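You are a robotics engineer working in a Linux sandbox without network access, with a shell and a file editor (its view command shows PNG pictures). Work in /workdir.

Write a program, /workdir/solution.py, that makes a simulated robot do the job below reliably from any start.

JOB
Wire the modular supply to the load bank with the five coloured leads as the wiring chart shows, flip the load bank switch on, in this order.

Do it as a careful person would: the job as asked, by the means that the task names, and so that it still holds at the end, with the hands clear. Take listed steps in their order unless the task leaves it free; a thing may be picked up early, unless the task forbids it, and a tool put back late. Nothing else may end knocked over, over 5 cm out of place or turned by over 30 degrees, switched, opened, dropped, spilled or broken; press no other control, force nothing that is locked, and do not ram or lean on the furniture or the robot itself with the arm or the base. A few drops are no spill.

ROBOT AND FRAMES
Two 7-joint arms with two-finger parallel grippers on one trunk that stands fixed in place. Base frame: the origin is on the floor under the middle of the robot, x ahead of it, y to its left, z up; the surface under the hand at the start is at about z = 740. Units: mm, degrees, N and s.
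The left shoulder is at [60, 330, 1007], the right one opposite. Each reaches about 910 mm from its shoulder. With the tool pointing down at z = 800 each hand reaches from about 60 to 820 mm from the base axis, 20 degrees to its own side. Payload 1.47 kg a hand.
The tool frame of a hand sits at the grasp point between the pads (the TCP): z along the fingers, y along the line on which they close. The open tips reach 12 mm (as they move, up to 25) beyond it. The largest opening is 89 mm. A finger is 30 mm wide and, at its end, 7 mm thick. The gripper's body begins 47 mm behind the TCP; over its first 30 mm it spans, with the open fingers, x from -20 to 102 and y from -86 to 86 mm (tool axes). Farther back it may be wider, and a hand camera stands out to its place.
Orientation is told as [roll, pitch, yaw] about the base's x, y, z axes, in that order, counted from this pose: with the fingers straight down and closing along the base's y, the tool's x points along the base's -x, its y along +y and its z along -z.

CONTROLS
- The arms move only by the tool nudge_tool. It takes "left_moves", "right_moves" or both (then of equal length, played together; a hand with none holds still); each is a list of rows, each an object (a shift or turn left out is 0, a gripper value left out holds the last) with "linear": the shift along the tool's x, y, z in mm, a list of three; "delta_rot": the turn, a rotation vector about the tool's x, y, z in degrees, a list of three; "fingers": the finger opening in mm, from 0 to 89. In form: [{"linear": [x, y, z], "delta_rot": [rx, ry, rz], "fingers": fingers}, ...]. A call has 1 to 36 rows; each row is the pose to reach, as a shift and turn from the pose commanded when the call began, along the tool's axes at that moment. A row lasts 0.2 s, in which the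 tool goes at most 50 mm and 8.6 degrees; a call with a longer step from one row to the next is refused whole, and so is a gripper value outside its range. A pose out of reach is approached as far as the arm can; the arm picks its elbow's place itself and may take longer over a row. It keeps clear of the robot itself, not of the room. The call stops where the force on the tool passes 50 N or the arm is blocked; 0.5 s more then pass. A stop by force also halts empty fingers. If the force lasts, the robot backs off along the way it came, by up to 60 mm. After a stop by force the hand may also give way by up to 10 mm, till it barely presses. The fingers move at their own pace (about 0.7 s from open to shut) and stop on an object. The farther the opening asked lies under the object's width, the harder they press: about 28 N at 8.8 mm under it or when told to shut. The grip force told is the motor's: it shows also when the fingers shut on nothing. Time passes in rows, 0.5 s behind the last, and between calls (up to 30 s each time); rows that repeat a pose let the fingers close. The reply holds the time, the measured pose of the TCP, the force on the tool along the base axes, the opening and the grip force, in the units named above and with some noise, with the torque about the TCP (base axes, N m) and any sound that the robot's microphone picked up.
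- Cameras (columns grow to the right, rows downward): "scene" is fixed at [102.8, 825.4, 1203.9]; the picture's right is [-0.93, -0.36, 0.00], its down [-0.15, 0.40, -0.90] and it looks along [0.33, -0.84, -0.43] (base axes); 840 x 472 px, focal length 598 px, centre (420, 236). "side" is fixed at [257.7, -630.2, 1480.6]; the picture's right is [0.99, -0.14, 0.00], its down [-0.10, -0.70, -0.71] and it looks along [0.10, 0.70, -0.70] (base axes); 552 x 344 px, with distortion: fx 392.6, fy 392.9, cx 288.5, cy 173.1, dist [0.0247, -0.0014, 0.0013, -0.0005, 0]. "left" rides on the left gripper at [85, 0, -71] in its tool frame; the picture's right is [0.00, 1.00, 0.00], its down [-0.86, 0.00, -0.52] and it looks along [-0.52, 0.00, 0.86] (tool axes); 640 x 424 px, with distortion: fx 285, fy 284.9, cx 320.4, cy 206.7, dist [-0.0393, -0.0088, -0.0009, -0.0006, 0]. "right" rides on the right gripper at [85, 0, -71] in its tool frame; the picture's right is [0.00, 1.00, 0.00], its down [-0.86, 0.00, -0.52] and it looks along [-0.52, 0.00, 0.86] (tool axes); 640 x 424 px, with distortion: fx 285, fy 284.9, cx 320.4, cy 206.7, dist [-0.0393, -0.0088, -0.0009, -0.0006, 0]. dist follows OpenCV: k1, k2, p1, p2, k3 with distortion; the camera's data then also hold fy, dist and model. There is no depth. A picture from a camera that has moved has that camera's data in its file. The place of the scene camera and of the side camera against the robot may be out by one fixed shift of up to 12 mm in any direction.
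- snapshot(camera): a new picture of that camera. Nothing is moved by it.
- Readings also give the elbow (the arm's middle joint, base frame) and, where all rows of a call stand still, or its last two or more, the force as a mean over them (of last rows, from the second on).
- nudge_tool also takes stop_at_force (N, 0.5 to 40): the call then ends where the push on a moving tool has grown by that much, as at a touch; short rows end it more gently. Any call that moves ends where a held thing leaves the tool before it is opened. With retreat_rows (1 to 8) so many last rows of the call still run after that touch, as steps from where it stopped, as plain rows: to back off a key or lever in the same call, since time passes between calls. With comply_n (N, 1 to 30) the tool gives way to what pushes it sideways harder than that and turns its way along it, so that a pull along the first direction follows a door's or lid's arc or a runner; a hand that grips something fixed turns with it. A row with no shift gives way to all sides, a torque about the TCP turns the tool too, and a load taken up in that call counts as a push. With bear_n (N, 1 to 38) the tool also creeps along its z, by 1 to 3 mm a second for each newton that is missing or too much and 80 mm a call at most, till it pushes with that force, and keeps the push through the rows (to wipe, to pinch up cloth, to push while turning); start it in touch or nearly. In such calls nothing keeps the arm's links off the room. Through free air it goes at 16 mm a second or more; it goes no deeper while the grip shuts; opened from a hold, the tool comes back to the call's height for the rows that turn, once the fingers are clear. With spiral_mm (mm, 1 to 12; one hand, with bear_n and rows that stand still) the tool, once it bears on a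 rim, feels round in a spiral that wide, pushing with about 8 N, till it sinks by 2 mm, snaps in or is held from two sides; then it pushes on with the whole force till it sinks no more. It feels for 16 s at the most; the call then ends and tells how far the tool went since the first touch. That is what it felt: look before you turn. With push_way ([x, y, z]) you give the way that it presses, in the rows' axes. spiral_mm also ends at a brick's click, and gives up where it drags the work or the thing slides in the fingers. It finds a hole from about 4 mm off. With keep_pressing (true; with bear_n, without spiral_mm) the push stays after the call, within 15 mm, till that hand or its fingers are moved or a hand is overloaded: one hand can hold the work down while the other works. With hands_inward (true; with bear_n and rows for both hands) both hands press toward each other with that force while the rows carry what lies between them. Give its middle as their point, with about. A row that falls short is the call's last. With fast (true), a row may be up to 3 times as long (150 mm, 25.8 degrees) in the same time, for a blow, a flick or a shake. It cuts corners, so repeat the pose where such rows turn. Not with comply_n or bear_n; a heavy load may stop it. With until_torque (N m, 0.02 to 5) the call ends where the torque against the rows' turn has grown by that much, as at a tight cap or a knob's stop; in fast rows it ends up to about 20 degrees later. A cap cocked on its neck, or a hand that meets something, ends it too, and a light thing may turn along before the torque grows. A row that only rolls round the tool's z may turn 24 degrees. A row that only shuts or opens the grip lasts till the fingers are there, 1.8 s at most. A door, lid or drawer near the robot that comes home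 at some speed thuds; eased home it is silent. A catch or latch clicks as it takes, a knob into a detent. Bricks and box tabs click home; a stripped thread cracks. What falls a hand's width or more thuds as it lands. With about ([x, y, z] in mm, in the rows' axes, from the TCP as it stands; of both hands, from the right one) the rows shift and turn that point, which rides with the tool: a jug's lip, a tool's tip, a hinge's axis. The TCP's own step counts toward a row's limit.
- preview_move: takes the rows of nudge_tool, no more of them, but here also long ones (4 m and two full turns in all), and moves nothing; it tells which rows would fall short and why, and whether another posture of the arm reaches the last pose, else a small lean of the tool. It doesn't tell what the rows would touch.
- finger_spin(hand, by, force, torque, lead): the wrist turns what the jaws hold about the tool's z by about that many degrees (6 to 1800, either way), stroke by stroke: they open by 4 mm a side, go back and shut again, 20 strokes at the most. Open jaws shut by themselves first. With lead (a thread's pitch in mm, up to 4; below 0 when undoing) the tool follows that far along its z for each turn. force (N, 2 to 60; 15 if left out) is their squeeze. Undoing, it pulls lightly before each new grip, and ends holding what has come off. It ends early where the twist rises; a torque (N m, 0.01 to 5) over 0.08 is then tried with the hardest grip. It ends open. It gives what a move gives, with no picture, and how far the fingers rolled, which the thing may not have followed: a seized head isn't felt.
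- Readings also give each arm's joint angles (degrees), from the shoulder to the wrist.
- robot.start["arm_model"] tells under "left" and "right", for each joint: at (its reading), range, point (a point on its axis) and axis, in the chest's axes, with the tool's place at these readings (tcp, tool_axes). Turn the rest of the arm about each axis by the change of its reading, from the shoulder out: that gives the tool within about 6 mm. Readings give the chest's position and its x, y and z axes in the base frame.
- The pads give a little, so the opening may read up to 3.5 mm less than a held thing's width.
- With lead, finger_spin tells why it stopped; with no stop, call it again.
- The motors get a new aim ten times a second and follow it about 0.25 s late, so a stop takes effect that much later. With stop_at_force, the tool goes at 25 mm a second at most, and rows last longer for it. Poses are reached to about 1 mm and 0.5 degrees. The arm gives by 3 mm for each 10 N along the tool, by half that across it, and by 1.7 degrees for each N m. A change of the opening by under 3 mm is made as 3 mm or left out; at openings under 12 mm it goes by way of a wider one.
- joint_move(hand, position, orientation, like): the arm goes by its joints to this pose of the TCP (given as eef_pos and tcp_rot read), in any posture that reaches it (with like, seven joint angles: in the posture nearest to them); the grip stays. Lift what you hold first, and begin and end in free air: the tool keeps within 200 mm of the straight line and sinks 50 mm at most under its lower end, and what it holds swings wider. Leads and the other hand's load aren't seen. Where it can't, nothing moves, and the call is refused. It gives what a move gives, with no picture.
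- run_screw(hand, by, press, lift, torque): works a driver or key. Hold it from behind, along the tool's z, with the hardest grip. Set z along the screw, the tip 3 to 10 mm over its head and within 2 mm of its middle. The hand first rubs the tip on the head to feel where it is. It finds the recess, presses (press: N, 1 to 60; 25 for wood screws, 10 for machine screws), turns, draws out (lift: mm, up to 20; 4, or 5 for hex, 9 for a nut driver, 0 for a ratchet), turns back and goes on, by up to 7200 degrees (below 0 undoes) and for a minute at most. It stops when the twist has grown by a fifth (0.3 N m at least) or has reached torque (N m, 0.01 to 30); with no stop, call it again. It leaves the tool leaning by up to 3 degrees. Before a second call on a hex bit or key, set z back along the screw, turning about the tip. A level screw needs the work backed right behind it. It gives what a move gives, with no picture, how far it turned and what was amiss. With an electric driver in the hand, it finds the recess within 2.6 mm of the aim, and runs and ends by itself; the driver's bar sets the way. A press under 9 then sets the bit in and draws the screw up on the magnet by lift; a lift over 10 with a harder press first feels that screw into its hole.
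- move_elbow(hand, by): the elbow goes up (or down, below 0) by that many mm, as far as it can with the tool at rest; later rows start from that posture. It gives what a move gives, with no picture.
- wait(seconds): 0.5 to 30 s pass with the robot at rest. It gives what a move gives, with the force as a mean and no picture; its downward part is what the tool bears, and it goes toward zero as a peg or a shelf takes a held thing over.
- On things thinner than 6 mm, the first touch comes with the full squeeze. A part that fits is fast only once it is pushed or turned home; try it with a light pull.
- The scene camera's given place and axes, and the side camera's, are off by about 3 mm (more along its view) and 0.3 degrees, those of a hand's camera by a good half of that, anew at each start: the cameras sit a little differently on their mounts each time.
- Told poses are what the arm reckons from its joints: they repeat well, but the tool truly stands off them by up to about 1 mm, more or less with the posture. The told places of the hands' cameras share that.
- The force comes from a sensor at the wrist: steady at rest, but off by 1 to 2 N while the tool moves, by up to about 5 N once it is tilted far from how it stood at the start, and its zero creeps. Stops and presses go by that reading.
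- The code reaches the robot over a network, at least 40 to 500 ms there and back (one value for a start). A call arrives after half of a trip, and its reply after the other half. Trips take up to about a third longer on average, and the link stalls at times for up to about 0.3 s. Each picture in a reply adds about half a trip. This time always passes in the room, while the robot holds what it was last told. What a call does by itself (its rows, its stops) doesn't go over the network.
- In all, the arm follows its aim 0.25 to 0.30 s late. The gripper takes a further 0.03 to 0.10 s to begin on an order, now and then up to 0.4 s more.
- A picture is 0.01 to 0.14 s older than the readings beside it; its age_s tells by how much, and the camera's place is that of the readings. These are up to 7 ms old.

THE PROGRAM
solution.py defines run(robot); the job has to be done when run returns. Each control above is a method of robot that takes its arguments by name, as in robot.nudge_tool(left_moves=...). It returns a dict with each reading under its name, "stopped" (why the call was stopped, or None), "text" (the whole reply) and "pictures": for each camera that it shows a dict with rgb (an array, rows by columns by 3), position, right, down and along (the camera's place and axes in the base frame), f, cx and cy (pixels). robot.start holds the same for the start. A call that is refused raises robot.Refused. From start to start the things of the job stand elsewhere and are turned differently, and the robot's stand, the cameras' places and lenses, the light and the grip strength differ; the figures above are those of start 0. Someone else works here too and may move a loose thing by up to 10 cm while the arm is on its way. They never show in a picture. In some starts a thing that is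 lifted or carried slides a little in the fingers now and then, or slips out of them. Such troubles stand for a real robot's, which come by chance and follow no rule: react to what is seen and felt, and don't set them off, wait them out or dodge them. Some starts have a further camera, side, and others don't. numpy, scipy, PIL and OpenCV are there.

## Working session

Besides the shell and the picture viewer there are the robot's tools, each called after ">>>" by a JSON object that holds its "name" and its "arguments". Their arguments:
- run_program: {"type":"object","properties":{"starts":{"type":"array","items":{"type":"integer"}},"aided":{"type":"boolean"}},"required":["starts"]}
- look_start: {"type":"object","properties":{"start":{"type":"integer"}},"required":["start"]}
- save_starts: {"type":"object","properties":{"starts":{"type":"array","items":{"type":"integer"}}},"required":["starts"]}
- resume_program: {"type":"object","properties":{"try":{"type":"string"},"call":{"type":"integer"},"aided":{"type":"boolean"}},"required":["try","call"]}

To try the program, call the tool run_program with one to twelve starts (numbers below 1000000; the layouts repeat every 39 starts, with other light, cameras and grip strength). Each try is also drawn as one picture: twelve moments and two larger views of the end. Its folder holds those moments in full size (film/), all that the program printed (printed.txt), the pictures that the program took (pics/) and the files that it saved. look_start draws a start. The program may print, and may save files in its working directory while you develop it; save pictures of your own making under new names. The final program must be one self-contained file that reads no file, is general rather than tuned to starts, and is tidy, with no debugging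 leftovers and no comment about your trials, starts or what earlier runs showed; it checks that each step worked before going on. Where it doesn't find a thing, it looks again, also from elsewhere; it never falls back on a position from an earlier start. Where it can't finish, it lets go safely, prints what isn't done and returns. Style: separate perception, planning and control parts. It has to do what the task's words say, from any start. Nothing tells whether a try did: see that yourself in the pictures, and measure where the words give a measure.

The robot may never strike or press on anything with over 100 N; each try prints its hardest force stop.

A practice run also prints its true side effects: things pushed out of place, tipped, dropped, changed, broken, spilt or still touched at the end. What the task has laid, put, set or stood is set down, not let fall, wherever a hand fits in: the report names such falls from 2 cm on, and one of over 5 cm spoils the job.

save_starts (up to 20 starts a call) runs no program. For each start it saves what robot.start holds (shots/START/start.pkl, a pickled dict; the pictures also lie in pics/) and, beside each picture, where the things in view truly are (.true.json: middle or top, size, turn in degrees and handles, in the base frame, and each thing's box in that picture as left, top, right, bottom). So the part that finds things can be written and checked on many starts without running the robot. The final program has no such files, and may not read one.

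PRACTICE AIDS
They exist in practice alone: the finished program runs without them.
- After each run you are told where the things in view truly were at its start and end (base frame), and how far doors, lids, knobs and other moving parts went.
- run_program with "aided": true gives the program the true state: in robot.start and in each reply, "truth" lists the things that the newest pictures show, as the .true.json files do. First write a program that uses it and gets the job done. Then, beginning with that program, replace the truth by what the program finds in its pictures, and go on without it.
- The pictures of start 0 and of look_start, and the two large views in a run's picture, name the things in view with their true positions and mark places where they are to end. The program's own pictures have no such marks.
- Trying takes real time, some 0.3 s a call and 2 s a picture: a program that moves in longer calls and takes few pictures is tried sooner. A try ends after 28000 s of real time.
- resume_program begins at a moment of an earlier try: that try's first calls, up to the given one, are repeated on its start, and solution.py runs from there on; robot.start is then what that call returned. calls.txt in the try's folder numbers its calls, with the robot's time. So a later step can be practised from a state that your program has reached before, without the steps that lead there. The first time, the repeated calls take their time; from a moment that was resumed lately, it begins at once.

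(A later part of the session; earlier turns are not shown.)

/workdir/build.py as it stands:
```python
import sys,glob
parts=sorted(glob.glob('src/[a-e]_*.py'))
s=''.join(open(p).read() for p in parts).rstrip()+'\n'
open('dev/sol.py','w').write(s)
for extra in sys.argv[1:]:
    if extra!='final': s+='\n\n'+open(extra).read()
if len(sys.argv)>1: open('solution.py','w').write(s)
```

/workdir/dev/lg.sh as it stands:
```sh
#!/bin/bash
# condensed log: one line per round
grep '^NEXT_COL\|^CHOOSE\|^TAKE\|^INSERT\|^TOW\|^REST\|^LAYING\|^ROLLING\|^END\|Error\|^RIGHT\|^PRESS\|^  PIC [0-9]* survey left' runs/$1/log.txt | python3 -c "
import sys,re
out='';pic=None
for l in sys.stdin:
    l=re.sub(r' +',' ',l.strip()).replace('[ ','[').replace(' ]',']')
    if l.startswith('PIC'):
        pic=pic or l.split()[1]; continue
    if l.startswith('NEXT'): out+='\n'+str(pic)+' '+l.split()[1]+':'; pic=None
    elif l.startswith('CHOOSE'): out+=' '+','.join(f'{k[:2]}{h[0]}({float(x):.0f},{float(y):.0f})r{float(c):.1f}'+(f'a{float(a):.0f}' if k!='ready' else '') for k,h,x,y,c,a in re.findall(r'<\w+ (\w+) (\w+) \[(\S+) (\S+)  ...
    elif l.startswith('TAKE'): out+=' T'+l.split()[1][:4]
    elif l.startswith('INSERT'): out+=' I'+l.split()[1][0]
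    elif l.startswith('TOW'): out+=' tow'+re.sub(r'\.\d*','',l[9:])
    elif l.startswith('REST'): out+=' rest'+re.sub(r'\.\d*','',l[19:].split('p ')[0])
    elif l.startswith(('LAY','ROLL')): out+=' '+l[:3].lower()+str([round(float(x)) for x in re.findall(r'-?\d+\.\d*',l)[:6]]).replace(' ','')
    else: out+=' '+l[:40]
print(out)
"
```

```bash
cd /workdir && python3 build.py dev/debug.py && wc -l src/*.py solution.py && dev/lg.sh 017_start21
```

```text
   167 src/a_head.py
   492 src/b_perception.py
   356 src/c_planning.py
   243 src/d_control.py
   320 src/e_job.py
  1664 solution.py
  3242 total

2 yellow: rel(-117,149)r0.9,rer(-54,-292)r0.0 T14.4 rol[-188,113,24,51,0,78]
9 yellow: rel(-209,123)r0.0,rer(-38,-291)r0.0 T17.2 T16.8 IT IT END 463.4 real 188.40539598464966 cpu 4.
```

```bash
cd /workdir && cat src/a_head.py src/b_perception.py
```

```text
"""Wire the modular supply to the load bank as the chart shows, then switch the bank on.

Parts: equipment and geometry, perception, planning, control, and the job itself.
Units are mm, degrees and N. Once the two boxes are found, everything is told in the bench
frame: its origin is on the table, midway between the boxes in the plane of their front faces,
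with x into the boxes, y to the left and z up. A pose is [x, y, z, lean, pitch, yaw].
The left hand serves the supply and the right hand the load bank.
"""
import contextlib
import functools
import itertools
from dataclasses import dataclass

import cv2
import numpy as np
from scipy import ndimage, optimize, sparse
from scipy.spatial import cKDTree
from scipy.spatial.transform import Rotation

# ======================================================================================
# Equipment and geometry
# ======================================================================================

HANDS = ("left", "right")
SIDE = {"left": 1, "right": -1}
COLOURS = ("red", "orange", "yellow", "blue", "white")
TABLE_HEIGHT = 740.0

# Blocks are given by their lowest and highest corner.
BOXES = {"left": ((0, 40, 0), (150, 210, 86)), "right": ((0, -210, 0), (150, -40, 86))}
KNOB_TRACK = ((33, -145, 86), (47, -105, 101))
CHART = ((98, -215, 86), (215, 215, 330))
CHART_FOOT, CHART_TILT = np.array([107.0, 0.0, 100.0]), 22.5
CHART_ROWS, CHART_TILE_Y = (157.5, 123.8, 90.2, 56.5, 23.0), 147.5
SOCKETS = {hand: np.array([(0.0, 125 * SIDE[hand] + 60 - 30 * k, 40.0) for k in range(5)])
           for hand in HANDS}
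SOCKET_HALF_SIZE = {"left": (7.4, 5.6), "right": (6.2, 4.3)}
KNOB_OFF, KNOB_ON = np.array([40.0, -113.0, 93.0]), np.array([40.0, -137.0, 93.0])

# A plug is told by the centre of its coloured body; its black nose points along its own x.
BODY_HALF, NOSE_TIP, BOOT_END = np.array([12.0, 8.4, 7.0]), 21.0, -21.0
CORD_RADIUS, CORD_LENGTH, CORD_STEP = 2.6, 425.0, 4.0

# The fingertips' outline in the tool frame, fully open: the edges that the camera sees.
FINGER_EDGES = np.array([[(-16.4, 45.5, -11.2), (-16.4, 45.5, 9.8)],
                         [(-12.4, 45.5, 12.8), (8.6, 45.5, 12.8)],
                         [(13.6, 47.5, 12.7), (13.6, 51.0, 12.7)],
                         [(13.6, 53.3, 10.8), (13.6, 53.3, 5.8)]])
OPEN, TIP_REACH = 89.0, 25.0

# A plug is held by its upper half, so that the fingers pass between plugs already seated:
# the TCP is then this far behind its centre and above its axis.
GRIP_BACK, GRIP_RISE = 7.0, 25.0


def other_hand(hand):
    return HANDS[hand == HANDS[0]]


def pose(position, yaw=0.0, pitch=0.0, lean=0.0):
    return np.array([*position, lean, pitch, yaw], float)


def moved(start, shift):
    return start + np.array([*shift, 0, 0, 0], float)


def turn(yaw, pitch=0.0, roll=0.0):
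    return Rotation.from_euler("xyz", [roll, pitch, yaw], degrees=True).as_matrix()


def tool_axes(tool):
    return turn(tool[5], tool[4], tool[3]) * [-1, 1, -1]


def direction(heading):
    return np.array([np.cos(np.radians(heading)), np.sin(np.radians(heading)), 0.0])


def heading_of(vector):
    return np.degrees(np.arctan2(vector[1], vector[0]))


def wrapped(angle, around=0.0):
    return (angle - around + 180) % 360 - 180 + around


def grid(xs, ys, zs):
    return np.stack(np.meshgrid(xs, ys, zs, indexing="ij"), -1).reshape(-1, 3).astype(float)


def corners(block):
    return grid(*zip(*block))


def distance_to_blocks(points, blocks):
    gaps = [np.maximum(np.subtract(low, points), np.subtract(points, high)) for low, high in blocks]
    return np.min([np.linalg.norm(np.maximum(gap, 0), axis=-1) + np.minimum(gap.max(-1), 0)
                   for gap in gaps], 0)


def finger_blocks(opening):
    """Both fingers with their links, as blocks in the tool frame."""
    inner = opening / 2
    tip = TIP_REACH - 13 * max(0.0, (opening - 30) / 59) ** 2
    blocks = [((-15, inner, tip - 42), (15, inner + 7, tip)),
              ((-8, inner, tip - 42), (8, inner + 13, tip - 8))]
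    for rise, reach in ((31, 19), (41, 28), (49, 39), (57, 53 - 0.12 * opening)):
        blocks.append(((-11, inner + 4, -65), (11, inner + reach, tip - rise)))
    return blocks + [((lo[0], -hi[1], lo[2]), (hi[0], -lo[1], hi[2])) for lo, hi in blocks]


def hand_blocks(opening):
    """Fingers, palm, camera and wrist housing, as blocks in the tool frame."""
    return finger_blocks(opening) + [((-24, -51, -60), (24, 51, -46)),
                                     ((-28, -54, -86), (28, 54, -60)),
                                     ((-37, -54, -140), (37, 54, -86)),
                                     ((73, -15, -97), (112, 15, -61)),
                                     ((37, -8, -125), (73, 8, -87)),
                                     ((-57, -30, -118), (-28, 30, -78))]


def resampled(line, spacing):
    lengths = np.r_[0, np.cumsum(np.linalg.norm(np.diff(line, axis=0), axis=1))]
    marks = np.arange(0, lengths[-1] + spacing, spacing)
    return np.stack([np.interp(marks, lengths, column) for column in line.T], 1)


def climb(score, start, steps, halvings=4):
    """Pattern search for the highest score; a step of 0 keeps that parameter fixed."""
    best, steps = np.array(start, float), np.array(steps, float)
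    top = score(best)
    for _ in range(halvings):
        for _ in range(8):
            before = top
            for axis in np.flatnonzero(steps):
                for sign in (1, -1):
                    trial = best.copy()
                    trial[axis] += sign * steps[axis]
                    value = score(trial)
                    if value > top:
                        best, top = trial, value
                        break
            if top == before:
                break
        steps /= 2
    return best, top


@dataclass
class Plug:
    centre: np.ndarray
    heading: float
    pitch: float = 0.0
    score: float = 0.0

    def at(self, along):
        """The point on the plug's axis that far from its centre toward the nose."""
        return self.centre + np.multiply.outer(along, turn(self.heading, self.pitch)[:, 0])


@dataclass
class Lead:
    """What a look over the table shows of one lead; the cord runs from end 0 to end 1."""
    cord: np.ndarray
    plugs: list


# ======================================================================================
# Perception
# ======================================================================================

# Pixel labels; those of the leads' colours are their indices in COLOURS.
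RED, ORANGE, YELLOW, BLUE, WHITE, TABLE, DARK, GREY, HIDDEN = range(9)
HUES = {RED: (-6, 40), ORANGE: (-66, -6), YELLOW: (-110, -66), BLUE: (100, 160)}
PLUG_SEEN = 0.45


class Picture:
    """A hand camera's picture, with the camera's and the tool's place."""

    def __init__(self, shot, position, axes, tool, opening, table_chroma=None):
        self.lens, self.position, self.axes, self.tool = shot, position, axes, tool
        self.rgb = cv2.GaussianBlur(shot["rgb"].astype(np.float32), (0, 0), 0.7)
        self.grey = self.rgb.mean(2)
        logs = np.log(self.rgb + 4)
        self.chroma = logs[..., [0, 2]] - logs[..., [1]]
        self.hidden = self.outline([self.from_tool(corners(block))
                                    for block in finger_blocks(opening)], margin=2)
        self.hidden[-22:] = True
        self.table_chroma = self._table_chroma() if table_chroma is None else table_chroma
        self.labels = self._labels()
        value = self.rgb.max(2) + 1
        self.dimness = np.clip((0.65 - value / cv2.dilate(value, np.ones((7, 7)))) / 0.2, -1, 1)

    def from_tool(self, points):
        return self.tool[:3] + points @ tool_axes(self.tool).T

    def project(self, points):
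        local = (points - self.position) @ self.axes.T
        depth = np.maximum(local[..., 2], 1.0)
        x, y = local[..., 0] / depth, local[..., 1] / depth
        k1, k2, p1, p2, k3 = self.lens["dist"]
        r2 = np.minimum(x * x + y * y, 2.5)
        gain = 1 + r2 * (k1 + r2 * (k2 + r2 * k3))
        near = r2 < 2.5
        u = x * gain + near * (2 * p1 * x * y + p2 * (r2 + 2 * x * x))
        v = y * gain + near * (2 * p2 * x * y + p1 * (r2 + 2 * y * y))
        return np.stack([u * self.lens["f"] + self.lens["cx"],
                         v * self.lens["fy"] + self.lens["cy"]], -1)

    def sample(self, image, points):
        u, v = np.moveaxis(self.project(points), -1, 0)
        return ndimage.map_coordinates(image, [v, u], order=1, mode="nearest")

    def labels_at(self, points, labels=None):
        u, v = np.moveaxis(np.rint(self.project(points)).astype(int), -1, 0)
        height, width = self.labels.shape
        found = (self.labels if labels is None else labels)[v.clip(0, height - 1), u.clip(0, width - 1)]
        return np.where((u >= 0) & (u < width) & (v >= 0) & (v < height), found, HIDDEN)

    def outline(self, solids, margin=0):
        """Mask of the pixels that these convex solids cover."""
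        mask = np.zeros(self.grey.shape, np.uint8)
        for solid in solids:
            pixels = np.rint(self.project(solid).clip(-9999, 9999)).astype(np.int32)
            cv2.fillConvexPoly(mask, cv2.convexHull(pixels), 1)
        return cv2.dilate(mask, np.ones((2 * margin + 1,) * 2, np.uint8)) > 0

    def _table_chroma(self):
        """The commonest warm, pale colour: the camera's cast is measured against it."""
        warmth = -self.chroma[..., 1]
        pale = ~self.hidden & (self.grey > 50) & (warmth < 0.5) & (abs(self.chroma[..., 0]) < 0.3)
        warm = pale & (warmth >= np.percentile(warmth[pale], 60))
        return np.median(self.chroma[warm], 0)

    def _labels(self):
        u, v = np.moveaxis(self.chroma - self.table_chroma, -1, 0)
        strength, hue = np.hypot(u, v), np.degrees(np.arctan2(v, u))
        coolness = 0.92 * v - 0.4 * u
        plain = ((strength < 0.05) & ~self.hidden).astype(np.float32)
        usual = np.median(self.grey[plain > 0]) if plain.any() else 120.0
        spread = lambda image: cv2.blur(cv2.blur(image, (31, 31)), (31, 31))
        light = self.grey / ((spread(self.grey * plain) + 0.02 * usual) / (spread(plain) + 0.02))

        labels = np.where(coolness > 0.055, GREY, TABLE).astype(np.uint8)
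        labels[(coolness > 0.095) & (light > 0.55)] = WHITE
        labels[light < 0.5] = DARK
        vivid = (strength > 0.27) & (strength * (self.rgb.max(2) + 4) > 20)
        for label, (low, high) in HUES.items():
            labels[vivid & (hue >= low) & (hue < high)] = label
        near_blue = ndimage.binary_dilation(labels == BLUE, iterations=3)
        labels[(labels == WHITE) & near_blue & (light < 1.15)] = GREY
        labels[self.hidden] = HIDDEN
        return labels


def camera_offset(pictures):
    """How far the camera truly sits from its told place, in tool axes, judged by the fingers.

    The pictures are taken with the fingers fully open, each before another background.
    """
    picture = pictures[0]
    brightest = np.max([other.grey for other in pictures], 0)
    counts = (10, 8, 4, 4)
    half = np.concatenate([np.linspace(*edge, n) for edge, n in zip(FINGER_EDGES, counts)])
    half_way = np.repeat(FINGER_EDGES[:, 1] - FINGER_EDGES[:, 0], counts, 0)
    points, ways = (np.concatenate([a, a * [1, -1, 1]]) for a in (half, half_way))
    middles = np.sign(points) * [0, 48, 0]
    seen = lambda at, offset: picture.project(picture.from_tool(at - offset))

    offset = np.zeros(3)
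    for reach in (14, 4, 2.5):
        pixels = seen(points, offset)
        normals = (seen(points + 0.01 * ways, offset) - pixels)[:, ::-1] * [-1, 1]
        normals *= np.sign(((pixels - seen(middles, offset)) * normals).sum(1))[:, None]
        normals /= np.linalg.norm(normals, axis=1, keepdims=True)
        steps = np.arange(-reach, reach, 0.1)
        probes = pixels[:, None] + steps[:, None] * normals[:, None]
        slopes = np.gradient(ndimage.map_coordinates(brightest, probes.T[::-1]).T, 0.1, axis=1)
        edges, weights = steps[slopes.argmax(1)], np.clip(slopes.max(1) / 15, 0, 1)
        # The fourth unknown is the bias that blur gives to all edges alike.
        misfit = lambda v: weights * (((seen(points, v[:3]) - pixels) * normals).sum(1) + v[3] - edges)
        offset = optimize.least_squares(misfit, [*offset, 0], loss="cauchy", f_scale=0.4).x[:3]
    return offset


def find_boxes(pictures):
    """The bench frame as [x, y, yaw] in the base frame, or None if the boxes aren't seen."""
    ys = np.linspace(46, 204, 6)
    box = np.concatenate([grid([28, 55], ys, [86]), grid([0], ys, [22, 53, 80])])
    around = np.concatenate([grid([-8, -30], np.linspace(-200, 200, 11), [0]),
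                             grid([0], [-225, -25, 0, 25, 225], [0])])
    parts = ((box, {DARK: 1}), (box * [1, -1, 1], {GREY: 1, WHITE: 1}),
             (around, {TABLE: 1, RED: 0, ORANGE: 0, YELLOW: 0, BLUE: 0}))

    def scores(origins, yaw):
        total = 0
        for points, worth in parts:
            table = np.array([worth.get(label, -1) for label in range(HIDDEN)] + [0])
            placed = origins[:, None] + points @ turn(yaw).T
            total = total + np.mean([table[p.labels_at(placed)].mean(1) for p in pictures], 0)
        return total / len(parts)

    origins = grid(np.arange(380, 720, 12), np.arange(-220, 300, 12), [TABLE_HEIGHT])
    yaws = np.arange(-20, 21, 5)
    coarse = np.array([scores(origins, yaw) for yaw in yaws])
    row, column = np.unravel_index(coarse.argmax(), coarse.shape)
    best, score = climb(lambda v: scores(np.array([[*v[:2], TABLE_HEIGHT]]), v[2])[0],
                        [*origins[column, :2], yaws[row]], [6, 6, 2], halvings=2)
    return best if score > 0.45 else None


def socket_shift(pictures, hand):
    """How far that box's row of sockets lies from its expected place, or None if not seen."""
    def rings(grow):
        y, z = np.add(SOCKET_HALF_SIZE[hand], grow)
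        ring = np.concatenate([grid([0], np.linspace(-y, y, 7), [-z, z]),
                               grid([0], [-y, y], np.linspace(-z, z, 5))])
        return (SOCKETS[hand][:, None] + ring).reshape(-1, 3)

    inner, outer = rings(0), rings(2)
    images = [np.log(picture.grey + 10) for picture in pictures]

    def contrast(shifts):
        shifts = np.reshape(shifts, (-1, 1, 3))
        return SIDE[hand] * np.mean([(p.sample(image, inner + shifts) - p.sample(image, outer + shifts)).mean(1)
                                     for p, image in zip(pictures, images)], 0)

    trials = grid(np.arange(-14, 15, 2), np.arange(-14, 15, 2), np.arange(-6, 7, 2))
    rough = trials[contrast(trials).argmax()]
    fit = optimize.minimize(lambda shift: -contrast(shift)[0], rough, method="Nelder-Mead",
                            options={"initial_simplex": rough + np.vstack([np.zeros(3), np.eye(3)]),
                                     "xatol": 0.02, "fatol": 1.0})
    return fit.x if -fit.fun > 0.12 else None


def read_glyph(picture, centre, up, half_height, light_ink):
    """The character printed round that point, centred and scaled, as a unit vector."""
< truncated lines 340-379 >
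...IDE[hand] * CHART_TILE_Y, 0], up, 13.5, True) for row in rows]
        likeness = np.array(on_chart) @ np.array(labels[hand]).T
        _, places[hand] = optimize.linear_sum_assignment(-likeness)
        if likeness[range(5), places[hand]].min() < 0.55:
            return None

    bar = grid([0], np.r_[-110:-60:5, 65:115:5], [-3, 0, 3]) @ turn(0, CHART_TILT).T
    shares = np.array([np.bincount(chart.labels_at(row + bar), minlength=9)[:5] / len(bar) for row in rows])
    _, colours = optimize.linear_sum_assignment(-shares)
    if np.sort(shares[range(5), colours])[1] < 0.5:
        return None
    return {COLOURS[colour]: {hand: int(places[hand][row]) for hand in HANDS}
            for row, colour in enumerate(colours)}


def _round_part(back, front, back_radius, front_radius):
    angles = np.arange(8) * np.pi / 4
    return np.array([(x, radius * np.cos(a), radius * np.sin(a))
                     for x, radius in ((back, back_radius), (front, front_radius)) for a in angles])


class PlugMatcher:
    """Scores how well a plug of one colour, in some pose near a point, explains the pictures."""

    # Stub of cord, boot, body and nose, from back to front.
    PARTS = (_round_part(BOOT_END - 10, BOOT_END, CORD_RADIUS, CORD_RADIUS),
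             _round_part(BOOT_END, -BODY_HALF[0], 3.2, 5.0),
             corners((-BODY_HALF, BODY_HALF)),
             corners(((BODY_HALF[0], -6.2, -4.4), (NOSE_TIP, 6.2, 4.4))))
    POINTS = np.concatenate(PARTS)
    STARTS = np.cumsum([len(part) for part in PARTS])[:-1]
    SPANS = np.array([(part[:, 0].min(), part[:, 0].max()) for part in PARTS])
    SIZE, REACH = 160, 52.0

    def __init__(self, pictures, colour, near, parts=(0, 1, 2, 3)):
        self.parts = parts
        self.views = [self._view(picture, COLOURS.index(colour), near) for picture in pictures]

    def _view(self, picture, label, near):
        """An enlarged cut-out, as evidence for the lead's colour and for black."""
        labels = picture.labels
        unknown = ((labels <= WHITE) & (labels != label)) | (labels == HIDDEN)
        coloured = np.where(labels == label, 1.0, unknown - 1.0)
        black = np.where(labels == DARK, 1.0, np.where(unknown, 0.0, picture.dimness))
        black[picture.outline([corners(BOXES["left"])], 1) & (labels == DARK)] = 0
        on_bank = picture.outline([corners(BOXES["right"])], 1)
        if label == WHITE:
            coloured[on_bank & ((labels == WHITE) | (labels == GREY))] = 0
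        middle, beside = picture.project(np.array([near, near + picture.axes[0]]))
        zoom = self.SIZE / (2 * self.REACH * np.linalg.norm(beside - middle))
        shift = self.SIZE / 2 - zoom * middle
        cut = lambda image: cv2.warpAffine(image.astype(np.float32), np.c_[zoom * np.eye(2), shift],
                                           (self.SIZE, self.SIZE))
        return picture, zoom, shift, cut(coloured), cut(black)

    def score(self, values):
        """About 1 for a plug in full view at [x, y, z, heading, pitch], and below 0 for none."""
        axes = turn(values[3], values[4])
        points = values[:3] + self.POINTS @ axes.T
        total = 0.0
        for picture, zoom, shift, coloured, black in self.views:
            pixels = np.split(np.rint(16 * (zoom * picture.project(points) + shift)).astype(np.int32), self.STARTS)
            eye = (picture.position - values[:3]) @ axes[:, 0]
            remoteness = np.maximum(self.SPANS[:, 0] - eye, eye - self.SPANS[:, 1])
            canvas = np.zeros((self.SIZE, self.SIZE), np.uint8)
            for part in sorted(self.parts, key=lambda k: -remoteness[k]):
                cv2.fillConvexPoly(canvas, cv2.convexHull(pixels[part]), 1 + part % 2, shift=4)
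            total += coloured[canvas == 1].sum() + 1.5 * black[canvas == 2].sum()
        return total / len(self.views) / (800 * (self.SIZE / (2 * self.REACH)) ** 2)

    def refine(self, plug, steps):
        values, score = climb(self.score, [*plug.centre, plug.heading, plug.pitch], steps)
        return Plug(values[:3], values[3], values[4], score)

    def search(self, near):
        """The best plug lying level round that point, whichever way it heads."""
        headings = sorted(range(0, 360, 20), key=lambda h: -self.score(np.array([*near, h, 0])))
        rough = [climb(self.score, [*near, heading, 0], [4, 4, 0, 12, 0], halvings=2)
                 for heading in (headings[0], headings[0] + 180, headings[2])]
        values, _ = max(rough, key=lambda fit: fit[1])
        return self.refine(Plug(values[:3], values[3]), [1.5, 1.5, 0, 4, 0])


class TableMap:
    """The pixel labels of some pictures, laid out on the table."""

    CELL = 2.0

    def __init__(self, pictures, low=(-520, -660), high=(100, 660), whole=True):
        self.pictures, self.low = pictures, np.array(low, float)
        xs, ys = (np.arange(a, b, self.CELL) for a, b in zip(low, high))
        points = grid(xs, ys, [4]).reshape(len(xs), len(ys), 3)
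        self.labels = np.full(points.shape[:2], HIDDEN, np.uint8)
        nearest = np.full(points.shape[:2], np.inf)
        for picture in pictures:
            fixtures = picture.outline([corners(block) for block in (*BOXES.values(), CHART)], 2)
            labels = picture.labels_at(points, np.where(fixtures, HIDDEN, picture.labels))
            distance = np.linalg.norm(points - picture.position, axis=-1)
            better = (labels != HIDDEN) & (distance < nearest)
            self.labels[better], nearest[better] = labels[better], distance[better]
        self.top = self._table_top() if whole else np.ones(self.labels.shape, bool)

    def _table_top(self):
        """The table is square to the boxes: the longest runs of rows and of columns that show it."""
        def longest_run(shown):
            runs, _ = ndimage.label(ndimage.binary_closing(shown, iterations=8))
            run = (runs > 0) & (runs == np.bincount(runs[runs > 0], minlength=1).argmax())
            return ndimage.binary_erosion(run, iterations=1)

        bare, seen = self.labels == TABLE, self.labels != HIDDEN
        rows = longest_run(bare.sum(1) > 0.3 * np.maximum(seen.sum(1), 600 / self.CELL))
        return np.outer(rows, longest_run(bare[rows].sum(0) > 0.3 * seen[rows].sum(0)))

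    def bulky(self):
        """For each cell, the label of the plug body that covers it, or TABLE."""
        bulky = np.full(self.labels.shape, TABLE, np.uint8)
        for label in range(len(COLOURS)):
            bodies = ndimage.binary_opening((self.labels == label) & self.top, iterations=3)
            bulky[ndimage.binary_dilation(bodies, iterations=2)] = label
        return bulky

    def places(self, cells):
        return self.low + self.CELL * np.asarray(cells)

    def read(self, image, places):
        cells = np.rint((np.asarray(places)[..., :2] - self.low) / self.CELL).astype(int)
        return image[tuple(np.moveaxis(cells.clip(0, np.array(image.shape) - 1), -1, 0))]

    def mask(self, colour):
        """The cells of that lead, without specks."""
        mask = (self.labels == COLOURS.index(colour)) & self.top
        blobs, _ = ndimage.label(mask, np.ones((3, 3)))
        return mask & (np.bincount(blobs.ravel())[blobs] >= 10)

    def loose_plugs(self, colour, around=(0, 0), reach=np.inf):
        """Plugs of that colour that lie on the table, the clearest first."""
        density = ndimage.gaussian_filter(self.mask(colour).astype(float), 5 / self.CELL)
        peaks = np.argwhere((density == ndimage.maximum_filter(density, 11)) & (density > 0.42))
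        peaks = peaks[np.linalg.norm(self.places(peaks) - around, axis=1) < reach]
        plugs = []
        for cell in sorted(peaks, key=lambda cell: -density[tuple(cell)])[:6]:
            near = np.array([*self.places(cell), BODY_HALF[2]])
            seeing = [p for p in self.pictures if p.labels_at(near) != HIDDEN]
            if seeing:
                picture = min(seeing, key=lambda p: np.linalg.norm(p.position - near))
                plugs.append(PlugMatcher([picture], colour, near).search(near))
        distinct = []
        for plug in sorted(plugs, key=lambda plug: -plug.score):
            if plug.score > PLUG_SEEN and all(np.linalg.norm(plug.centre - other.centre) > 25 for other in distinct):
                distinct.append(plug)
        return distinct

    def trace(self, colour, start=None, end=None):
        """The cord as points on the table; an end that isn't given is the farthest one seen."""
        mask = self.mask(colour)
        regions, _ = ndimage.label(ndimage.distance_transform_edt(~mask) < 32 / self.CELL)
        if not mask.any():
            return None
        region = regions == np.bincount(regions[mask]).argmax()
        cells, own = np.argwhere(region), mask[region]
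        costs = np.where(self.labels == TABLE, 20.0, 5.0)
        costs[mask] = 1 + 1 / ndimage.distance_transform_edt(mask)[mask]
        tree = cKDTree(self.places(cells))
        pairs = tree.query_pairs(1.5 * self.CELL, output_type="ndarray")
        lengths = np.linalg.norm(cells[pairs[:, 0]] - cells[pairs[:, 1]], axis=1)
        graph = sparse.csr_matrix((lengths * costs[region][pairs].mean(1), pairs.T), (len(cells),) * 2)

        def walk(source):
            distance, previous = sparse.csgraph.dijkstra(graph, False, source, return_predecessors=True)
            return np.where(own, distance, -1).argmax(), previous

        first = walk(own.argmax())[0] if start is None else tree.query(start[:2])[1]
        farthest, previous = walk(first)
        path = [farthest if end is None else tree.query(end[:2])[1]]
        while path[-1] != first:
            path.append(previous[path[-1]])
        cord = ndimage.gaussian_filter1d(self.places(cells[path[::-1]]), 2.5, axis=0, mode="nearest")
        return resampled(cord, CORD_STEP)

    def lead(self, colour, seated):
        """That lead, or None; seated lists the sockets that already hold a plug of it."""
        plugs = [plug for plug in self.loose_plugs(colour)
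                 if not any(np.linalg.norm((plug.centre - socket)[:2]) < 50 for socket in seated)]
        plugs = (plugs[:2 - len(seated)] + [None, None])[:2]
        ends = [plug.at(BOOT_END) for plug in plugs if plug] + [socket - [35, 0, 0] for socket in seated]
        cord = self.trace(colour, *ends)
        if cord is None:
            return None
        if seated and not plugs[0]:
            cord = cord[::-1]
        return Lead(cord, plugs)

    def lies_on(self, leads):
        """Pairs (upper, lower) of colours: where two leads cross, the upper one stays in view."""
        lines = {}
        for colour, lead in leads.items():
            bodies = [np.linspace(plug.at(-12), plug.at(12), 25)[:, :2] for plug in lead.plugs if plug]
            line = np.concatenate([resampled(lead.cord, 1.0), *bodies])
            lines[colour] = line, self.read(self.labels, line) == COLOURS.index(colour)
        shown = {}
        for a, b in itertools.permutations(lines, 2):
            close = cKDTree(lines[b][0]).query(lines[a][0])[0] < 4
            if close.any():
                shown[a, b] = lines[a][1][close].mean()
        return {(a, b) for a, b in shown if shown[a, b] > shown[b, a] + 0.1}


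def plug_in_view(picture, colour, near):
    """The plug of that colour that lies nearest that point in a close picture, or None."""
    local = TableMap([picture], near[:2] - 120, near[:2] + 120, whole=False)
    plugs = local.loose_plugs(colour, near[:2], reach=45)
    return (plugs[0] if plugs else None), local


def plug_in_two_views(earlier, latest, colour, plug):
    """That plug with its height and pitch; None if the two pictures don't agree on it."""
    matcher = PlugMatcher([earlier, latest], colour, plug.centre)
    plug = matcher.refine(matcher.refine(plug, [1, 1, 2, 3, 0]), [1, 1, 1, 2, 6])
    values = np.array([*plug.centre, plug.heading, plug.pitch])
    if plug.centre[2] < -1 or PlugMatcher([latest], colour, plug.centre).score(values) < 0.3:
        return None
    plug.pitch = np.clip(plug.pitch, -20, 20) * (abs(plug.pitch) > 3)
    plug.centre[2] = max(plug.centre[2], BODY_HALF[2] + BODY_HALF[0] * abs(np.sin(np.radians(plug.pitch))))
    return plug


def cord_in_view(picture, colour, near):
    """A point of that cord close to near and the cord's heading there, or None."""
    local = TableMap([picture], near[:2] - 60, near[:2] + 60, whole=False)
    places = local.places(np.argwhere(local.mask(colour)))
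    gaps = np.linalg.norm(places - near[:2], axis=1)
    if len(places) == 0 or gaps.min() > 15:
        return None
    piece = places[np.linalg.norm(places - places[gaps.argmin()], axis=1) < 16]
    return piece.mean(0), heading_of(np.linalg.svd(piece - piece.mean(0))[2][0])


def plug_in_hand(picture, ahead):
    """The held plug, given how far ahead of the TCP its centre is; None if it isn't seen.

    Its height and pitch follow from three edges between black and colour: the front of the
    body, and both ends of the boot.
    """
    expected = picture.from_tool(np.array([-ahead, 0, GRIP_RISE]))
    brightness = np.log(picture.rgb.max(2) + 8)
    angles = np.radians(np.linspace(-40, 40, 7))

    def arc(x, radius):
        return np.c_[np.full(len(angles), x), radius * np.sin(angles), radius * np.cos(angles)]

    across = np.linspace(-4, 4, len(angles))
    coloured = np.array([grid([10.6], across, [7]), arc(-12, 6.0), arc(-22.0, CORD_RADIUS)])
    black = np.array([grid([13.4], across, [7]), arc(-12, 4.0), arc(-19.2, CORD_RADIUS)])

    def contrast(values):
        points = expected + [0, 0, values[0]] + np.array([coloured, black]) @ turn(picture.tool[5], values[1]).T
        bright, dark = picture.sample(brightness, points).mean(2)
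        return np.sqrt((bright - dark).clip(0)).mean()

    rough = max(itertools.product(np.arange(-9, 9.1, 0.75), range(-30, 31, 3)), key=contrast)
    (higher, pitch), score = climb(contrast, rough, [0.4, 1.5])
    return Plug(expected + [0, 0, higher], picture.tool[5], pitch, score) if score > 0.7 else None


def seat_gap(picture, colour, socket):
    """How far that plug stands out of its seat in that socket; None if it isn't in it."""
    home = socket - [BODY_HALF[0], 0, 0]
    matcher = PlugMatcher([picture], colour, home, parts=(1, 2))
    gap = max(np.arange(-3, 12), key=lambda gap: matcher.score(np.array([*home - [gap, 0, 0], 0, 0])))
    plug = matcher.refine(Plug(home - [gap, 0, 0], 0), [0.5, 1, 0, 0, 0])
    return home[0] - plug.centre[0] if plug.score > 0.1 else None


def knob_place(picture):
    """Where the switch's red knob stands on its track, or None."""
    top = grid([-4, 0, 4], np.arange(-5, 6), [6])
    places = np.linspace(KNOB_OFF + [0, 10, 0], KNOB_ON - [0, 10, 0], 45)
    redness = (picture.labels_at(places[:, None] + top) == RED).mean(1)
    return places[redness > 0.9 * redness.max()].mean(0) if redness.max() > 0.6 else None
```

```bash
cd /workdir && cat src/c_planning.py
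```

```text
# ======================================================================================
# Planning
# ======================================================================================

# A READY grasp can put the plug straight in; the others serve to bring it to a better place.
READY, BODY, CORD = "ready", "body", "cord"
PLUG_OPENING, CORD_OPENING = 26.0, 18.0
CARRY_HEIGHT, TRAVEL_HEIGHT = 84.0, 135.0
HANDS_APART, ROLLING_LEAN = 320.0, 51.0
# With its wrist any nearer the shoulder, an arm folds up and swings its elbow into the room.
WRIST_BACK, LEAST_REACH = 247.0, 200.0


@dataclass
class End:
    """A loose end of a lead, with the hand that is to plug it in."""
    colour: str
    hand: str
    cord: np.ndarray
    plug: Plug = None
    anchor: np.ndarray = None
    picture: Picture = None

    @property
    def place(self):
        return self.plug.centre if self.plug else np.array([*self.cord[0], BODY_HALF[2]])

    @property
    def heading(self):
        return self.plug.heading if self.plug else heading_of(self.cord[0] - self.cord[:8][-1])


@dataclass
class Grasp:
    """A way to take an end: risk tells how much is in the way, along how far back it holds."""
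    end: End
    kind: str
    hand: str
    tool: np.ndarray
    effort: float
    risk: float
    along: float

    @property
    def opening(self):
        return CORD_OPENING if self.kind == CORD else PLUG_OPENING

    def backed_off(self, distance):
        return moved(self.tool, -distance * tool_axes(self.tool)[:, 2])

    def holding(self, plug, lean):
        """The tool's pose when the plug that this grasp holds lies like that."""
        return body_grip(plug, self.tool[5] + plug.heading - self.end.heading, self.along, lean)


@functools.cache
def hand_points(opening):
    spread = lambda low, high: np.linspace(low, high, int((high - low) // 14) + 2)
    return np.concatenate([grid(*map(spread, low, high)) for low, high in hand_blocks(opening)])


def wrist_yaw(hand, heading):
    """The yaw at which that hand's wrist reaches that heading, or None."""
    yaw = wrapped(heading, around=SIDE[hand] * 120)
    return yaw if -15 <= SIDE[hand] * yaw <= 250 else None


def body_grip(plug, yaw, back=GRIP_BACK, lean=0.0):
    """The tool's pose for holding that plug; a leaning hand keeps its lower tip off the table."""
    tool = pose(plug.at(-back), yaw, plug.pitch * direction(yaw - plug.heading)[0], lean)
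    rise = GRIP_RISE + (0.6 if abs(lean) > 14 else 0)
    return moved(tool, -rise * tool_axes(tool)[:, 2])


def under_fingers(tool, inner, outer, half_width=17):
    """Points under either finger, between these distances from the middle."""
    across = np.arange(inner, outer, 1.5)
    patch = grid(np.arange(-half_width, half_width + 1, 2), np.r_[-across, across], [TIP_REACH])
    return tool[:3] + patch @ tool_axes(tool).T


def share_of_others(table, points, colour):
    """The share of these points at which the table map shows another lead."""
    labels = table.read(table.labels, points)
    return ((labels <= WHITE) & (labels != COLOURS.index(colour))).mean()


def share_of_things(table, points):
    labels = table.read(table.labels, points)
    return ((labels <= WHITE) | (labels == DARK)).mean()


def body_risk(table, colour, plug, tool, back):
    """How much lies under the fingers, on the plug, or across the cord that they also hold."""
    tips, side = under_fingers(tool, 12, 21), direction(plug.heading + 90)
    plugs = table.read(table.bulky, tips)
    risk = (2.5 * share_of_things(table, tips) + 10 * (table.read(table.labels, tips) == DARK).mean()
            + 20 * ((plugs != TABLE) & (plugs != COLOURS.index(colour))).mean())
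    if plug.centre[2] < 10:
        body = plug.at(np.arange(max(-11, -back - 16), min(12, 17 - back)))
        risk += min(2.5, 20 * share_of_others(table, body[:, None] + np.outer([-5, 0, 5], side), colour))
    if back != GRIP_BACK:
        behind = plug.at(np.arange(-back - 16, -back + 17))
        risk += min(2.5, 12 * share_of_others(table, behind[:, None] + np.outer([-10, 10], side), colour))
    return risk


def body_grasps(end, table):
    if end.plug is None or end.plug.centre[2] < 2:
        return
    for reverse, lean, back in itertools.product((0, 180), (0, -10, 10, -18, 18), (GRIP_BACK, 18, -4, -16)):
        yaw = wrist_yaw(end.hand, end.heading + reverse)
        if yaw is None:
            continue
        tool = body_grip(end.plug, yaw, back, lean)
        ready = not reverse and not lean and back == GRIP_BACK
        effort = 0 if ready else 1.2 + 0.01 * abs(lean) + 0.01 * abs(back - GRIP_BACK)
        risk = body_risk(table, end.colour, end.plug, tool, back)
        yield Grasp(end, READY if ready else BODY, end.hand, tool, effort, risk, back)


def cord_grasps(end, table):
    cord, own = end.cord, COLOURS.index(end.colour)
    for index, askew, reverse in itertools.product(range(6, len(cord) - 8, 2), (0, -11, 11, -22, 22), (0, 180)):
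        along, piece = index * CORD_STEP, cord[index - 4:index + 5]
        if end.anchor is not None and np.linalg.norm(cord[index] - end.anchor[:2]) < 110:
            continue
        hand = end.hand if SIDE[end.hand] * cord[index, 1] > -60 else other_hand(end.hand)
        yaw = wrist_yaw(hand, heading_of(piece[0] - piece[-1]) + askew + reverse)
        if yaw is None:
            continue
        tool = pose((*cord[index], TIP_REACH), yaw)
        if not table.read(table.top, tool[:3] - [15, 0, 0]):
            continue
        between = under_fingers(tool, 0.7, 7)
        effort = (1.6 + 0.004 * along + 0.002 * abs(abs(yaw) - 90) + 0.01 * abs(askew)
                  + 0.01 * max(0, 130 - (len(cord) - index) * CORD_STEP))
        risk = (16 * share_of_things(table, under_fingers(tool, 7, 19))
                + 16 * (share_of_things(table, between) - (table.read(table.labels, between) == own).mean())
                + 10 * (table.read(table.bulky, under_fingers(tool, 16, 25, 10)) != TABLE).mean()
                + 2 * (table.read(table.labels, piece) != own).mean())
        yield Grasp(end, CORD, hand, tool, effort, risk, along)


def trailed_plugs(grasp, shifts):
    """Where the plug ends up, trailing like the last link of a chain, for each pull on the cord."""
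    end = grasp.end
    trailing = end.cord[:int(grasp.along / CORD_STEP) + 1][::-1]
    tip = end.place if end.plug else end.place - BOOT_END * direction(end.heading)
    line = resampled(np.vstack([trailing, tip[:2]]), 1.0)
    joints = np.linspace(0, len(line) - 1, max(2, round(len(line) / 75) + 1)).astype(int)
    chains = np.repeat(line[joints][None], len(shifts), 0)
    links = np.linalg.norm(np.diff(line[joints], axis=0), axis=1)
    for share in np.linspace(0, 1, 30):
        chains[:, 0] = line[0] + share * shifts
        for k, link in enumerate(links):
            lag = chains[:, k + 1] - chains[:, k]
            chains[:, k + 1] = chains[:, k] + link * lag / np.linalg.norm(lag, axis=1, keepdims=True)
    return [Plug(np.array([*chain[-1], BODY_HALF[2]]), heading_of(chain[-1] - chain[-2])) for chain in chains]


def loose_ends(colour, lead, open_hands, anchor):
    """The lead's loose ends; of two, the one more to the left goes to the supply."""
    if len(open_hands) == 1:
        return [End(colour, open_hands[0], lead.cord, lead.plugs[0], anchor)]
    ends = [End(colour, None, lead.cord, lead.plugs[0]), End(colour, None, lead.cord[::-1], lead.plugs[1])]
    ends.sort(key=lambda end: -end.place[1])
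    for end, hand in zip(ends, HANDS):
        end.hand = hand
    return ends


def finished_loop(sockets):
    """About where a cord will lie once it joins these two sockets."""
    middle, half = np.mean(sockets, 0), abs(sockets[0][1] - sockets[1][1]) / 2
    depth = np.sqrt(2 * (CORD_LENGTH / np.pi) ** 2 - half ** 2)
    angles = np.linspace(0, np.pi, 80)
    return np.stack([-33 - depth * np.sin(angles), middle[1] + half * np.cos(angles)], 1)


class Planner:
    """Decides what to take and where to bring it, from one look over the table."""

    def __init__(self, table, shoulders, failures):
        self.table, self.shoulders, self.failures = table, shoulders, failures

    def clearance(self, tool, opening=PLUG_OPENING):
        """How far the hand stays from the boxes, the switch and the chart, and from the shoulders."""
        points = tool[:3] + hand_points(opening) @ tool_axes(tool).T
        wrist = tool[:3] - WRIST_BACK * tool_axes(tool)[:, 2]
        return min(distance_to_blocks(points, (*BOXES.values(), KNOB_TRACK, CHART)).min(),
                   np.linalg.norm((wrist - self.shoulders)[:, :2], axis=1).min() - LEAST_REACH)

    def bad_record(self, colour, kind, tool):
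        """Each failed grasp of that lead at the same place counts against a new one."""
        return sum(1.5 if failed.kind == kind else 0.3 for failed in self.failures
                   if failed.end.colour == colour and np.linalg.norm(failed.tool[:3] - tool[:3]) < 14)

    def cost(self, grasp):
        return grasp.effort + grasp.risk + self.bad_record(grasp.end.colour, grasp.kind, grasp.tool)

    def best_grasp(self, end, close=None):
        """The cheapest grasp that has room, or None; close is a finer map round the plug."""
        grasps = sorted([*body_grasps(end, close or self.table), *cord_grasps(end, self.table)], key=self.cost)
        return next((grasp for grasp in grasps if self.clearance(grasp.tool, grasp.opening) > 3), None)

    def view_from_above(self, end):
        """A pose that puts the hand's camera nearly straight over that end."""
        yaws = [wrist_yaw(end.hand, end.heading), wrist_yaw(end.hand, end.heading + 180)]
        yaw = next(yaw for yaw in yaws if yaw is not None)
        views = [pose((*(end.place + ahead * direction(yaw) + [aside, 0, 0])[:2], TRAVEL_HEIGHT), yaw)
                 for aside in (0, 30, -30, 60, -60, 100, -100) for ahead in (55, 25, 0)]
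        return max(views, key=lambda view: min(self.clearance(view), 8))

    def overhangs(self, end):
        """Whether that end lies at the table's edge or hangs over it."""
        return not self.table.read(self.table.top, end.place + grid([-18, 18], [-18, 18], [0])).all()

    def next_colour(self, ends, loops, lies_on, setbacks):
        """The lead to do next: one that might fall, else upper ones and those that are free to be
        taken, but none whose loop would bury a loose plug."""
        def hindrance(end):
            grasp = self.best_grasp(end)
            return min(grasp.risk, 3) if grasp else 3

        def cramped(end):
            return end.plug and end.place[0] > -120 and self.clearance(body_grip(end.plug, end.heading)) < 3

        def harm(first, later):
            buried = sum(np.exp(-(np.linalg.norm(loops[first] - end.place[:2], axis=1).min() / 28) ** 2)
                         for end in ends[later])
            nearer = ends[later][0].cord[:, 0].mean() > ends[first][0].cord[:, 0].mean()
            return (2.0 * ((later, first) in lies_on) + 2.0 * buried + 0.7 * nearer
                    + 1.2 * any(map(cramped, ends[later])) + 1.5 * (len(ends[later]) < len(ends[first])))

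        def reluctance(colour):
            return (2.0 * max(0, max(map(hindrance, ends[colour])) - 0.5) + max(0, setbacks[colour] - 3)
                    - 12 * any(map(self.overhangs, ends[colour])))

        def cost(order):
            return firsts[order[0]] + sum(harms[pair] for pair in itertools.combinations(order, 2))

        harms = {pair: harm(*pair) for pair in itertools.permutations(ends, 2)}
        firsts = {colour: reluctance(colour) for colour in ends}
        return min(itertools.permutations(ends), key=cost)[0]

    def awkwardness(self, end, plug):
        """How hard it would be to take that end's plug if it lay like this."""
        table, tool = self.table, body_grip(plug, plug.heading)
        around = plug.centre + grid(np.arange(-36, 33, 4), np.arange(-28, 29, 4), [0]) @ turn(plug.heading).T
        margin = plug.centre + grid([-45, 45], [-45, 45], [0])
        x, y = plug.centre[:2]
        return (2.0 * (wrist_yaw(end.hand, plug.heading) is None)
                + 2.0 * np.clip((14 - self.clearance(tool)) / 10, 0, None) ** 0.5
                + 16 * share_of_others(table, around, end.colour)
                + 5 * share_of_others(table, under_fingers(tool, 0.7, 25, 21), end.colour)
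                + self.bad_record(end.colour, READY, tool) + 8 * (~table.read(table.top, margin)).mean()
                + max(0, x + 30) / 50 + max(0, -SIDE[end.hand] * y) / 60 + max(0, abs(y) - 400) / 60)

    def resting_places(self, end, plug):
        """Pairs (cost, plug): the ways to lay a held plug down, the clearest and nearest first."""
        turns = {np.clip(wrapped(heading - plug.heading), -60, 60)
                 for heading in (plug.heading, SIDE[end.hand] * 70, SIDE[end.hand] * 20)}
        far_end = end.cord[-1] if end.anchor is None else end.anchor[:2]
        span = max(CORD_LENGTH - 20, np.linalg.norm(plug.centre[:2] - far_end))

        def cost(other):
            stretch = max(0, np.linalg.norm(other.centre[:2] - far_end) - span)
            return (self.awkwardness(end, other) + np.linalg.norm(other.centre - plug.centre) / 140
                    + stretch / (60 if end.anchor is None else 3) + abs(other.heading - plug.heading) / 100)

        shifts = grid(np.arange(-135, 136, 15), SIDE[end.hand] * np.arange(-90, 241, 30), [0])
        places = [Plug(np.array([*plug.centre[:2], BODY_HALF[2]]) + shift, plug.heading + angle)
                  for shift in shifts for angle in turns]
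        return sorted(((cost(place), place) for place in places), key=lambda pair: pair[0])

    def laying_pose(self, grasp, plug):
        """Where the hand should lay that plug down, as it holds it."""
        tools = (grasp.holding(place, grasp.tool[3]) for _, place in self.resting_places(grasp.end, plug))
        return next((tool for tool in tools if self.clearance(tool) > 3), grasp.tool)

    def rolling_poses(self, grasp, plug, earlier_leans):
        """Poses that rest a plug, held on its side, so far over on its edge that it will fall flat.

        A twisted cord may undo a roll, so the way that was tried less often is preferred.
        """
        rolls = []
        for cost, place in self.resting_places(grasp.end, plug)[:300]:
            for lean in (-ROLLING_LEAN, ROLLING_LEAN):
                tool = grasp.holding(Plug(place.centre + [0, 0, 1], place.heading), lean)
                if self.clearance(tool) > 8:
                    low_part = tool[:3] + grid([-15, 0, 15], [0], np.arange(-70, 0, 4)) @ tool_axes(tool).T
                    clutter = share_of_others(self.table, low_part, grasp.end.colour)
                    rolls.append((cost + 12 * clutter + 0.8 * earlier_leans.count(lean), tool))
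        return [tool for _, tool in sorted(rolls, key=lambda pair: pair[0])]

    def tow_shift(self, grasp):
        """The pull on a held cord that brings its plug to the best place, or None."""
        end, table = grasp.end, self.table
        away = heading_of(grasp.tool[:2] - end.cord[max(0, int((grasp.along - 75) / CORD_STEP))])
        shifts = np.array([length * direction(away + angle) for length in range(50, 201, 30)
                           for angle in range(-90, 91, 15)])

        def possible(shift):
            target = grasp.tool[:3] + shift
            slack = end.anchor is None or np.linalg.norm((target - end.anchor)[:2]) < CORD_LENGTH - grasp.along
            return (slack and table.read(table.top, target - [50, 0, 0]) and SIDE[grasp.hand] * target[1] > -170
                    and all(self.clearance(moved(grasp.tool, share * shift), CORD_OPENING) > 2
                            for share in (0.15, 0.3, 0.5, 1)))

        costs = [self.awkwardness(end, plug) + np.linalg.norm(shift) / 120 if possible(shift) else np.inf
                 for shift, plug in zip(shifts, trailed_plugs(grasp, shifts[:, :2]))]
        return shifts[np.argmin(costs)] if np.isfinite(min(costs)) else None

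    def correct(self, grasp, picture):
        """Fit the grasp to a last picture; False if the lead no longer lies as planned."""
        end, tool = grasp.end, grasp.tool
        if grasp.kind == CORD:
            seen = cord_in_view(picture, end.colour, tool[:3])
            if seen is None:
                return False
            place, heading = seen
            across = direction(heading + 90)
            centred = moved(tool, across * ((place - tool[:2]) @ across[:2]))
            aligned = pose(centred[:3], tool[5] + np.clip(wrapped(2 * (heading - tool[5])) / 2, -15, 15))
            choices = aligned, centred
        else:
            plug = plug_in_two_views(end.picture, picture, end.colour, end.plug)
            if plug is None:
                return False
            level = Plug(plug.at(-grasp.along) + grasp.along * direction(plug.heading), plug.heading)
            choices = grasp.holding(plug, tool[3]), grasp.holding(level, tool[3])
            end.plug = plug
        grasp.tool = max(choices, key=lambda choice: min(self.clearance(choice, grasp.opening), 3))
        return self.clearance(grasp.tool, grasp.opening) > 1


def entry_pose(plug, tool, socket):
    """The tool's pose that puts the held plug's nose level at the socket's mouth, or None."""
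    pitch = np.clip(tool[4] - plug.pitch, -15, 5)
    if abs(plug.pitch + pitch - tool[4]) > 6:
        return None
    nose = turn(0, pitch - tool[4]) @ turn(-tool[5]) @ (plug.at(NOSE_TIP) - tool[:3])
    entry = pose(socket - nose * [1, 0, 1], pitch=pitch)
    # A hand that would brush the neighbouring plugs uses some of the socket's play.
    return moved(entry, (0, 0, np.clip(socket[2] + GRIP_RISE - entry[2], 0, 1.2)))


def carry_path(tool, socket):
    """From a grasp on the table to just above and before the socket, low over the other leads."""
    lifted = moved(tool, -12 * direction(tool[5]))
    lifted[0], lifted[2] = min(lifted[0], -50), CARRY_HEIGHT
    hover = pose((socket[0] - GRIP_BACK - NOSE_TIP - 16, socket[1], CARRY_HEIGHT))
    return [moved(tool, (0, 0, 14)), lifted, hover]
```

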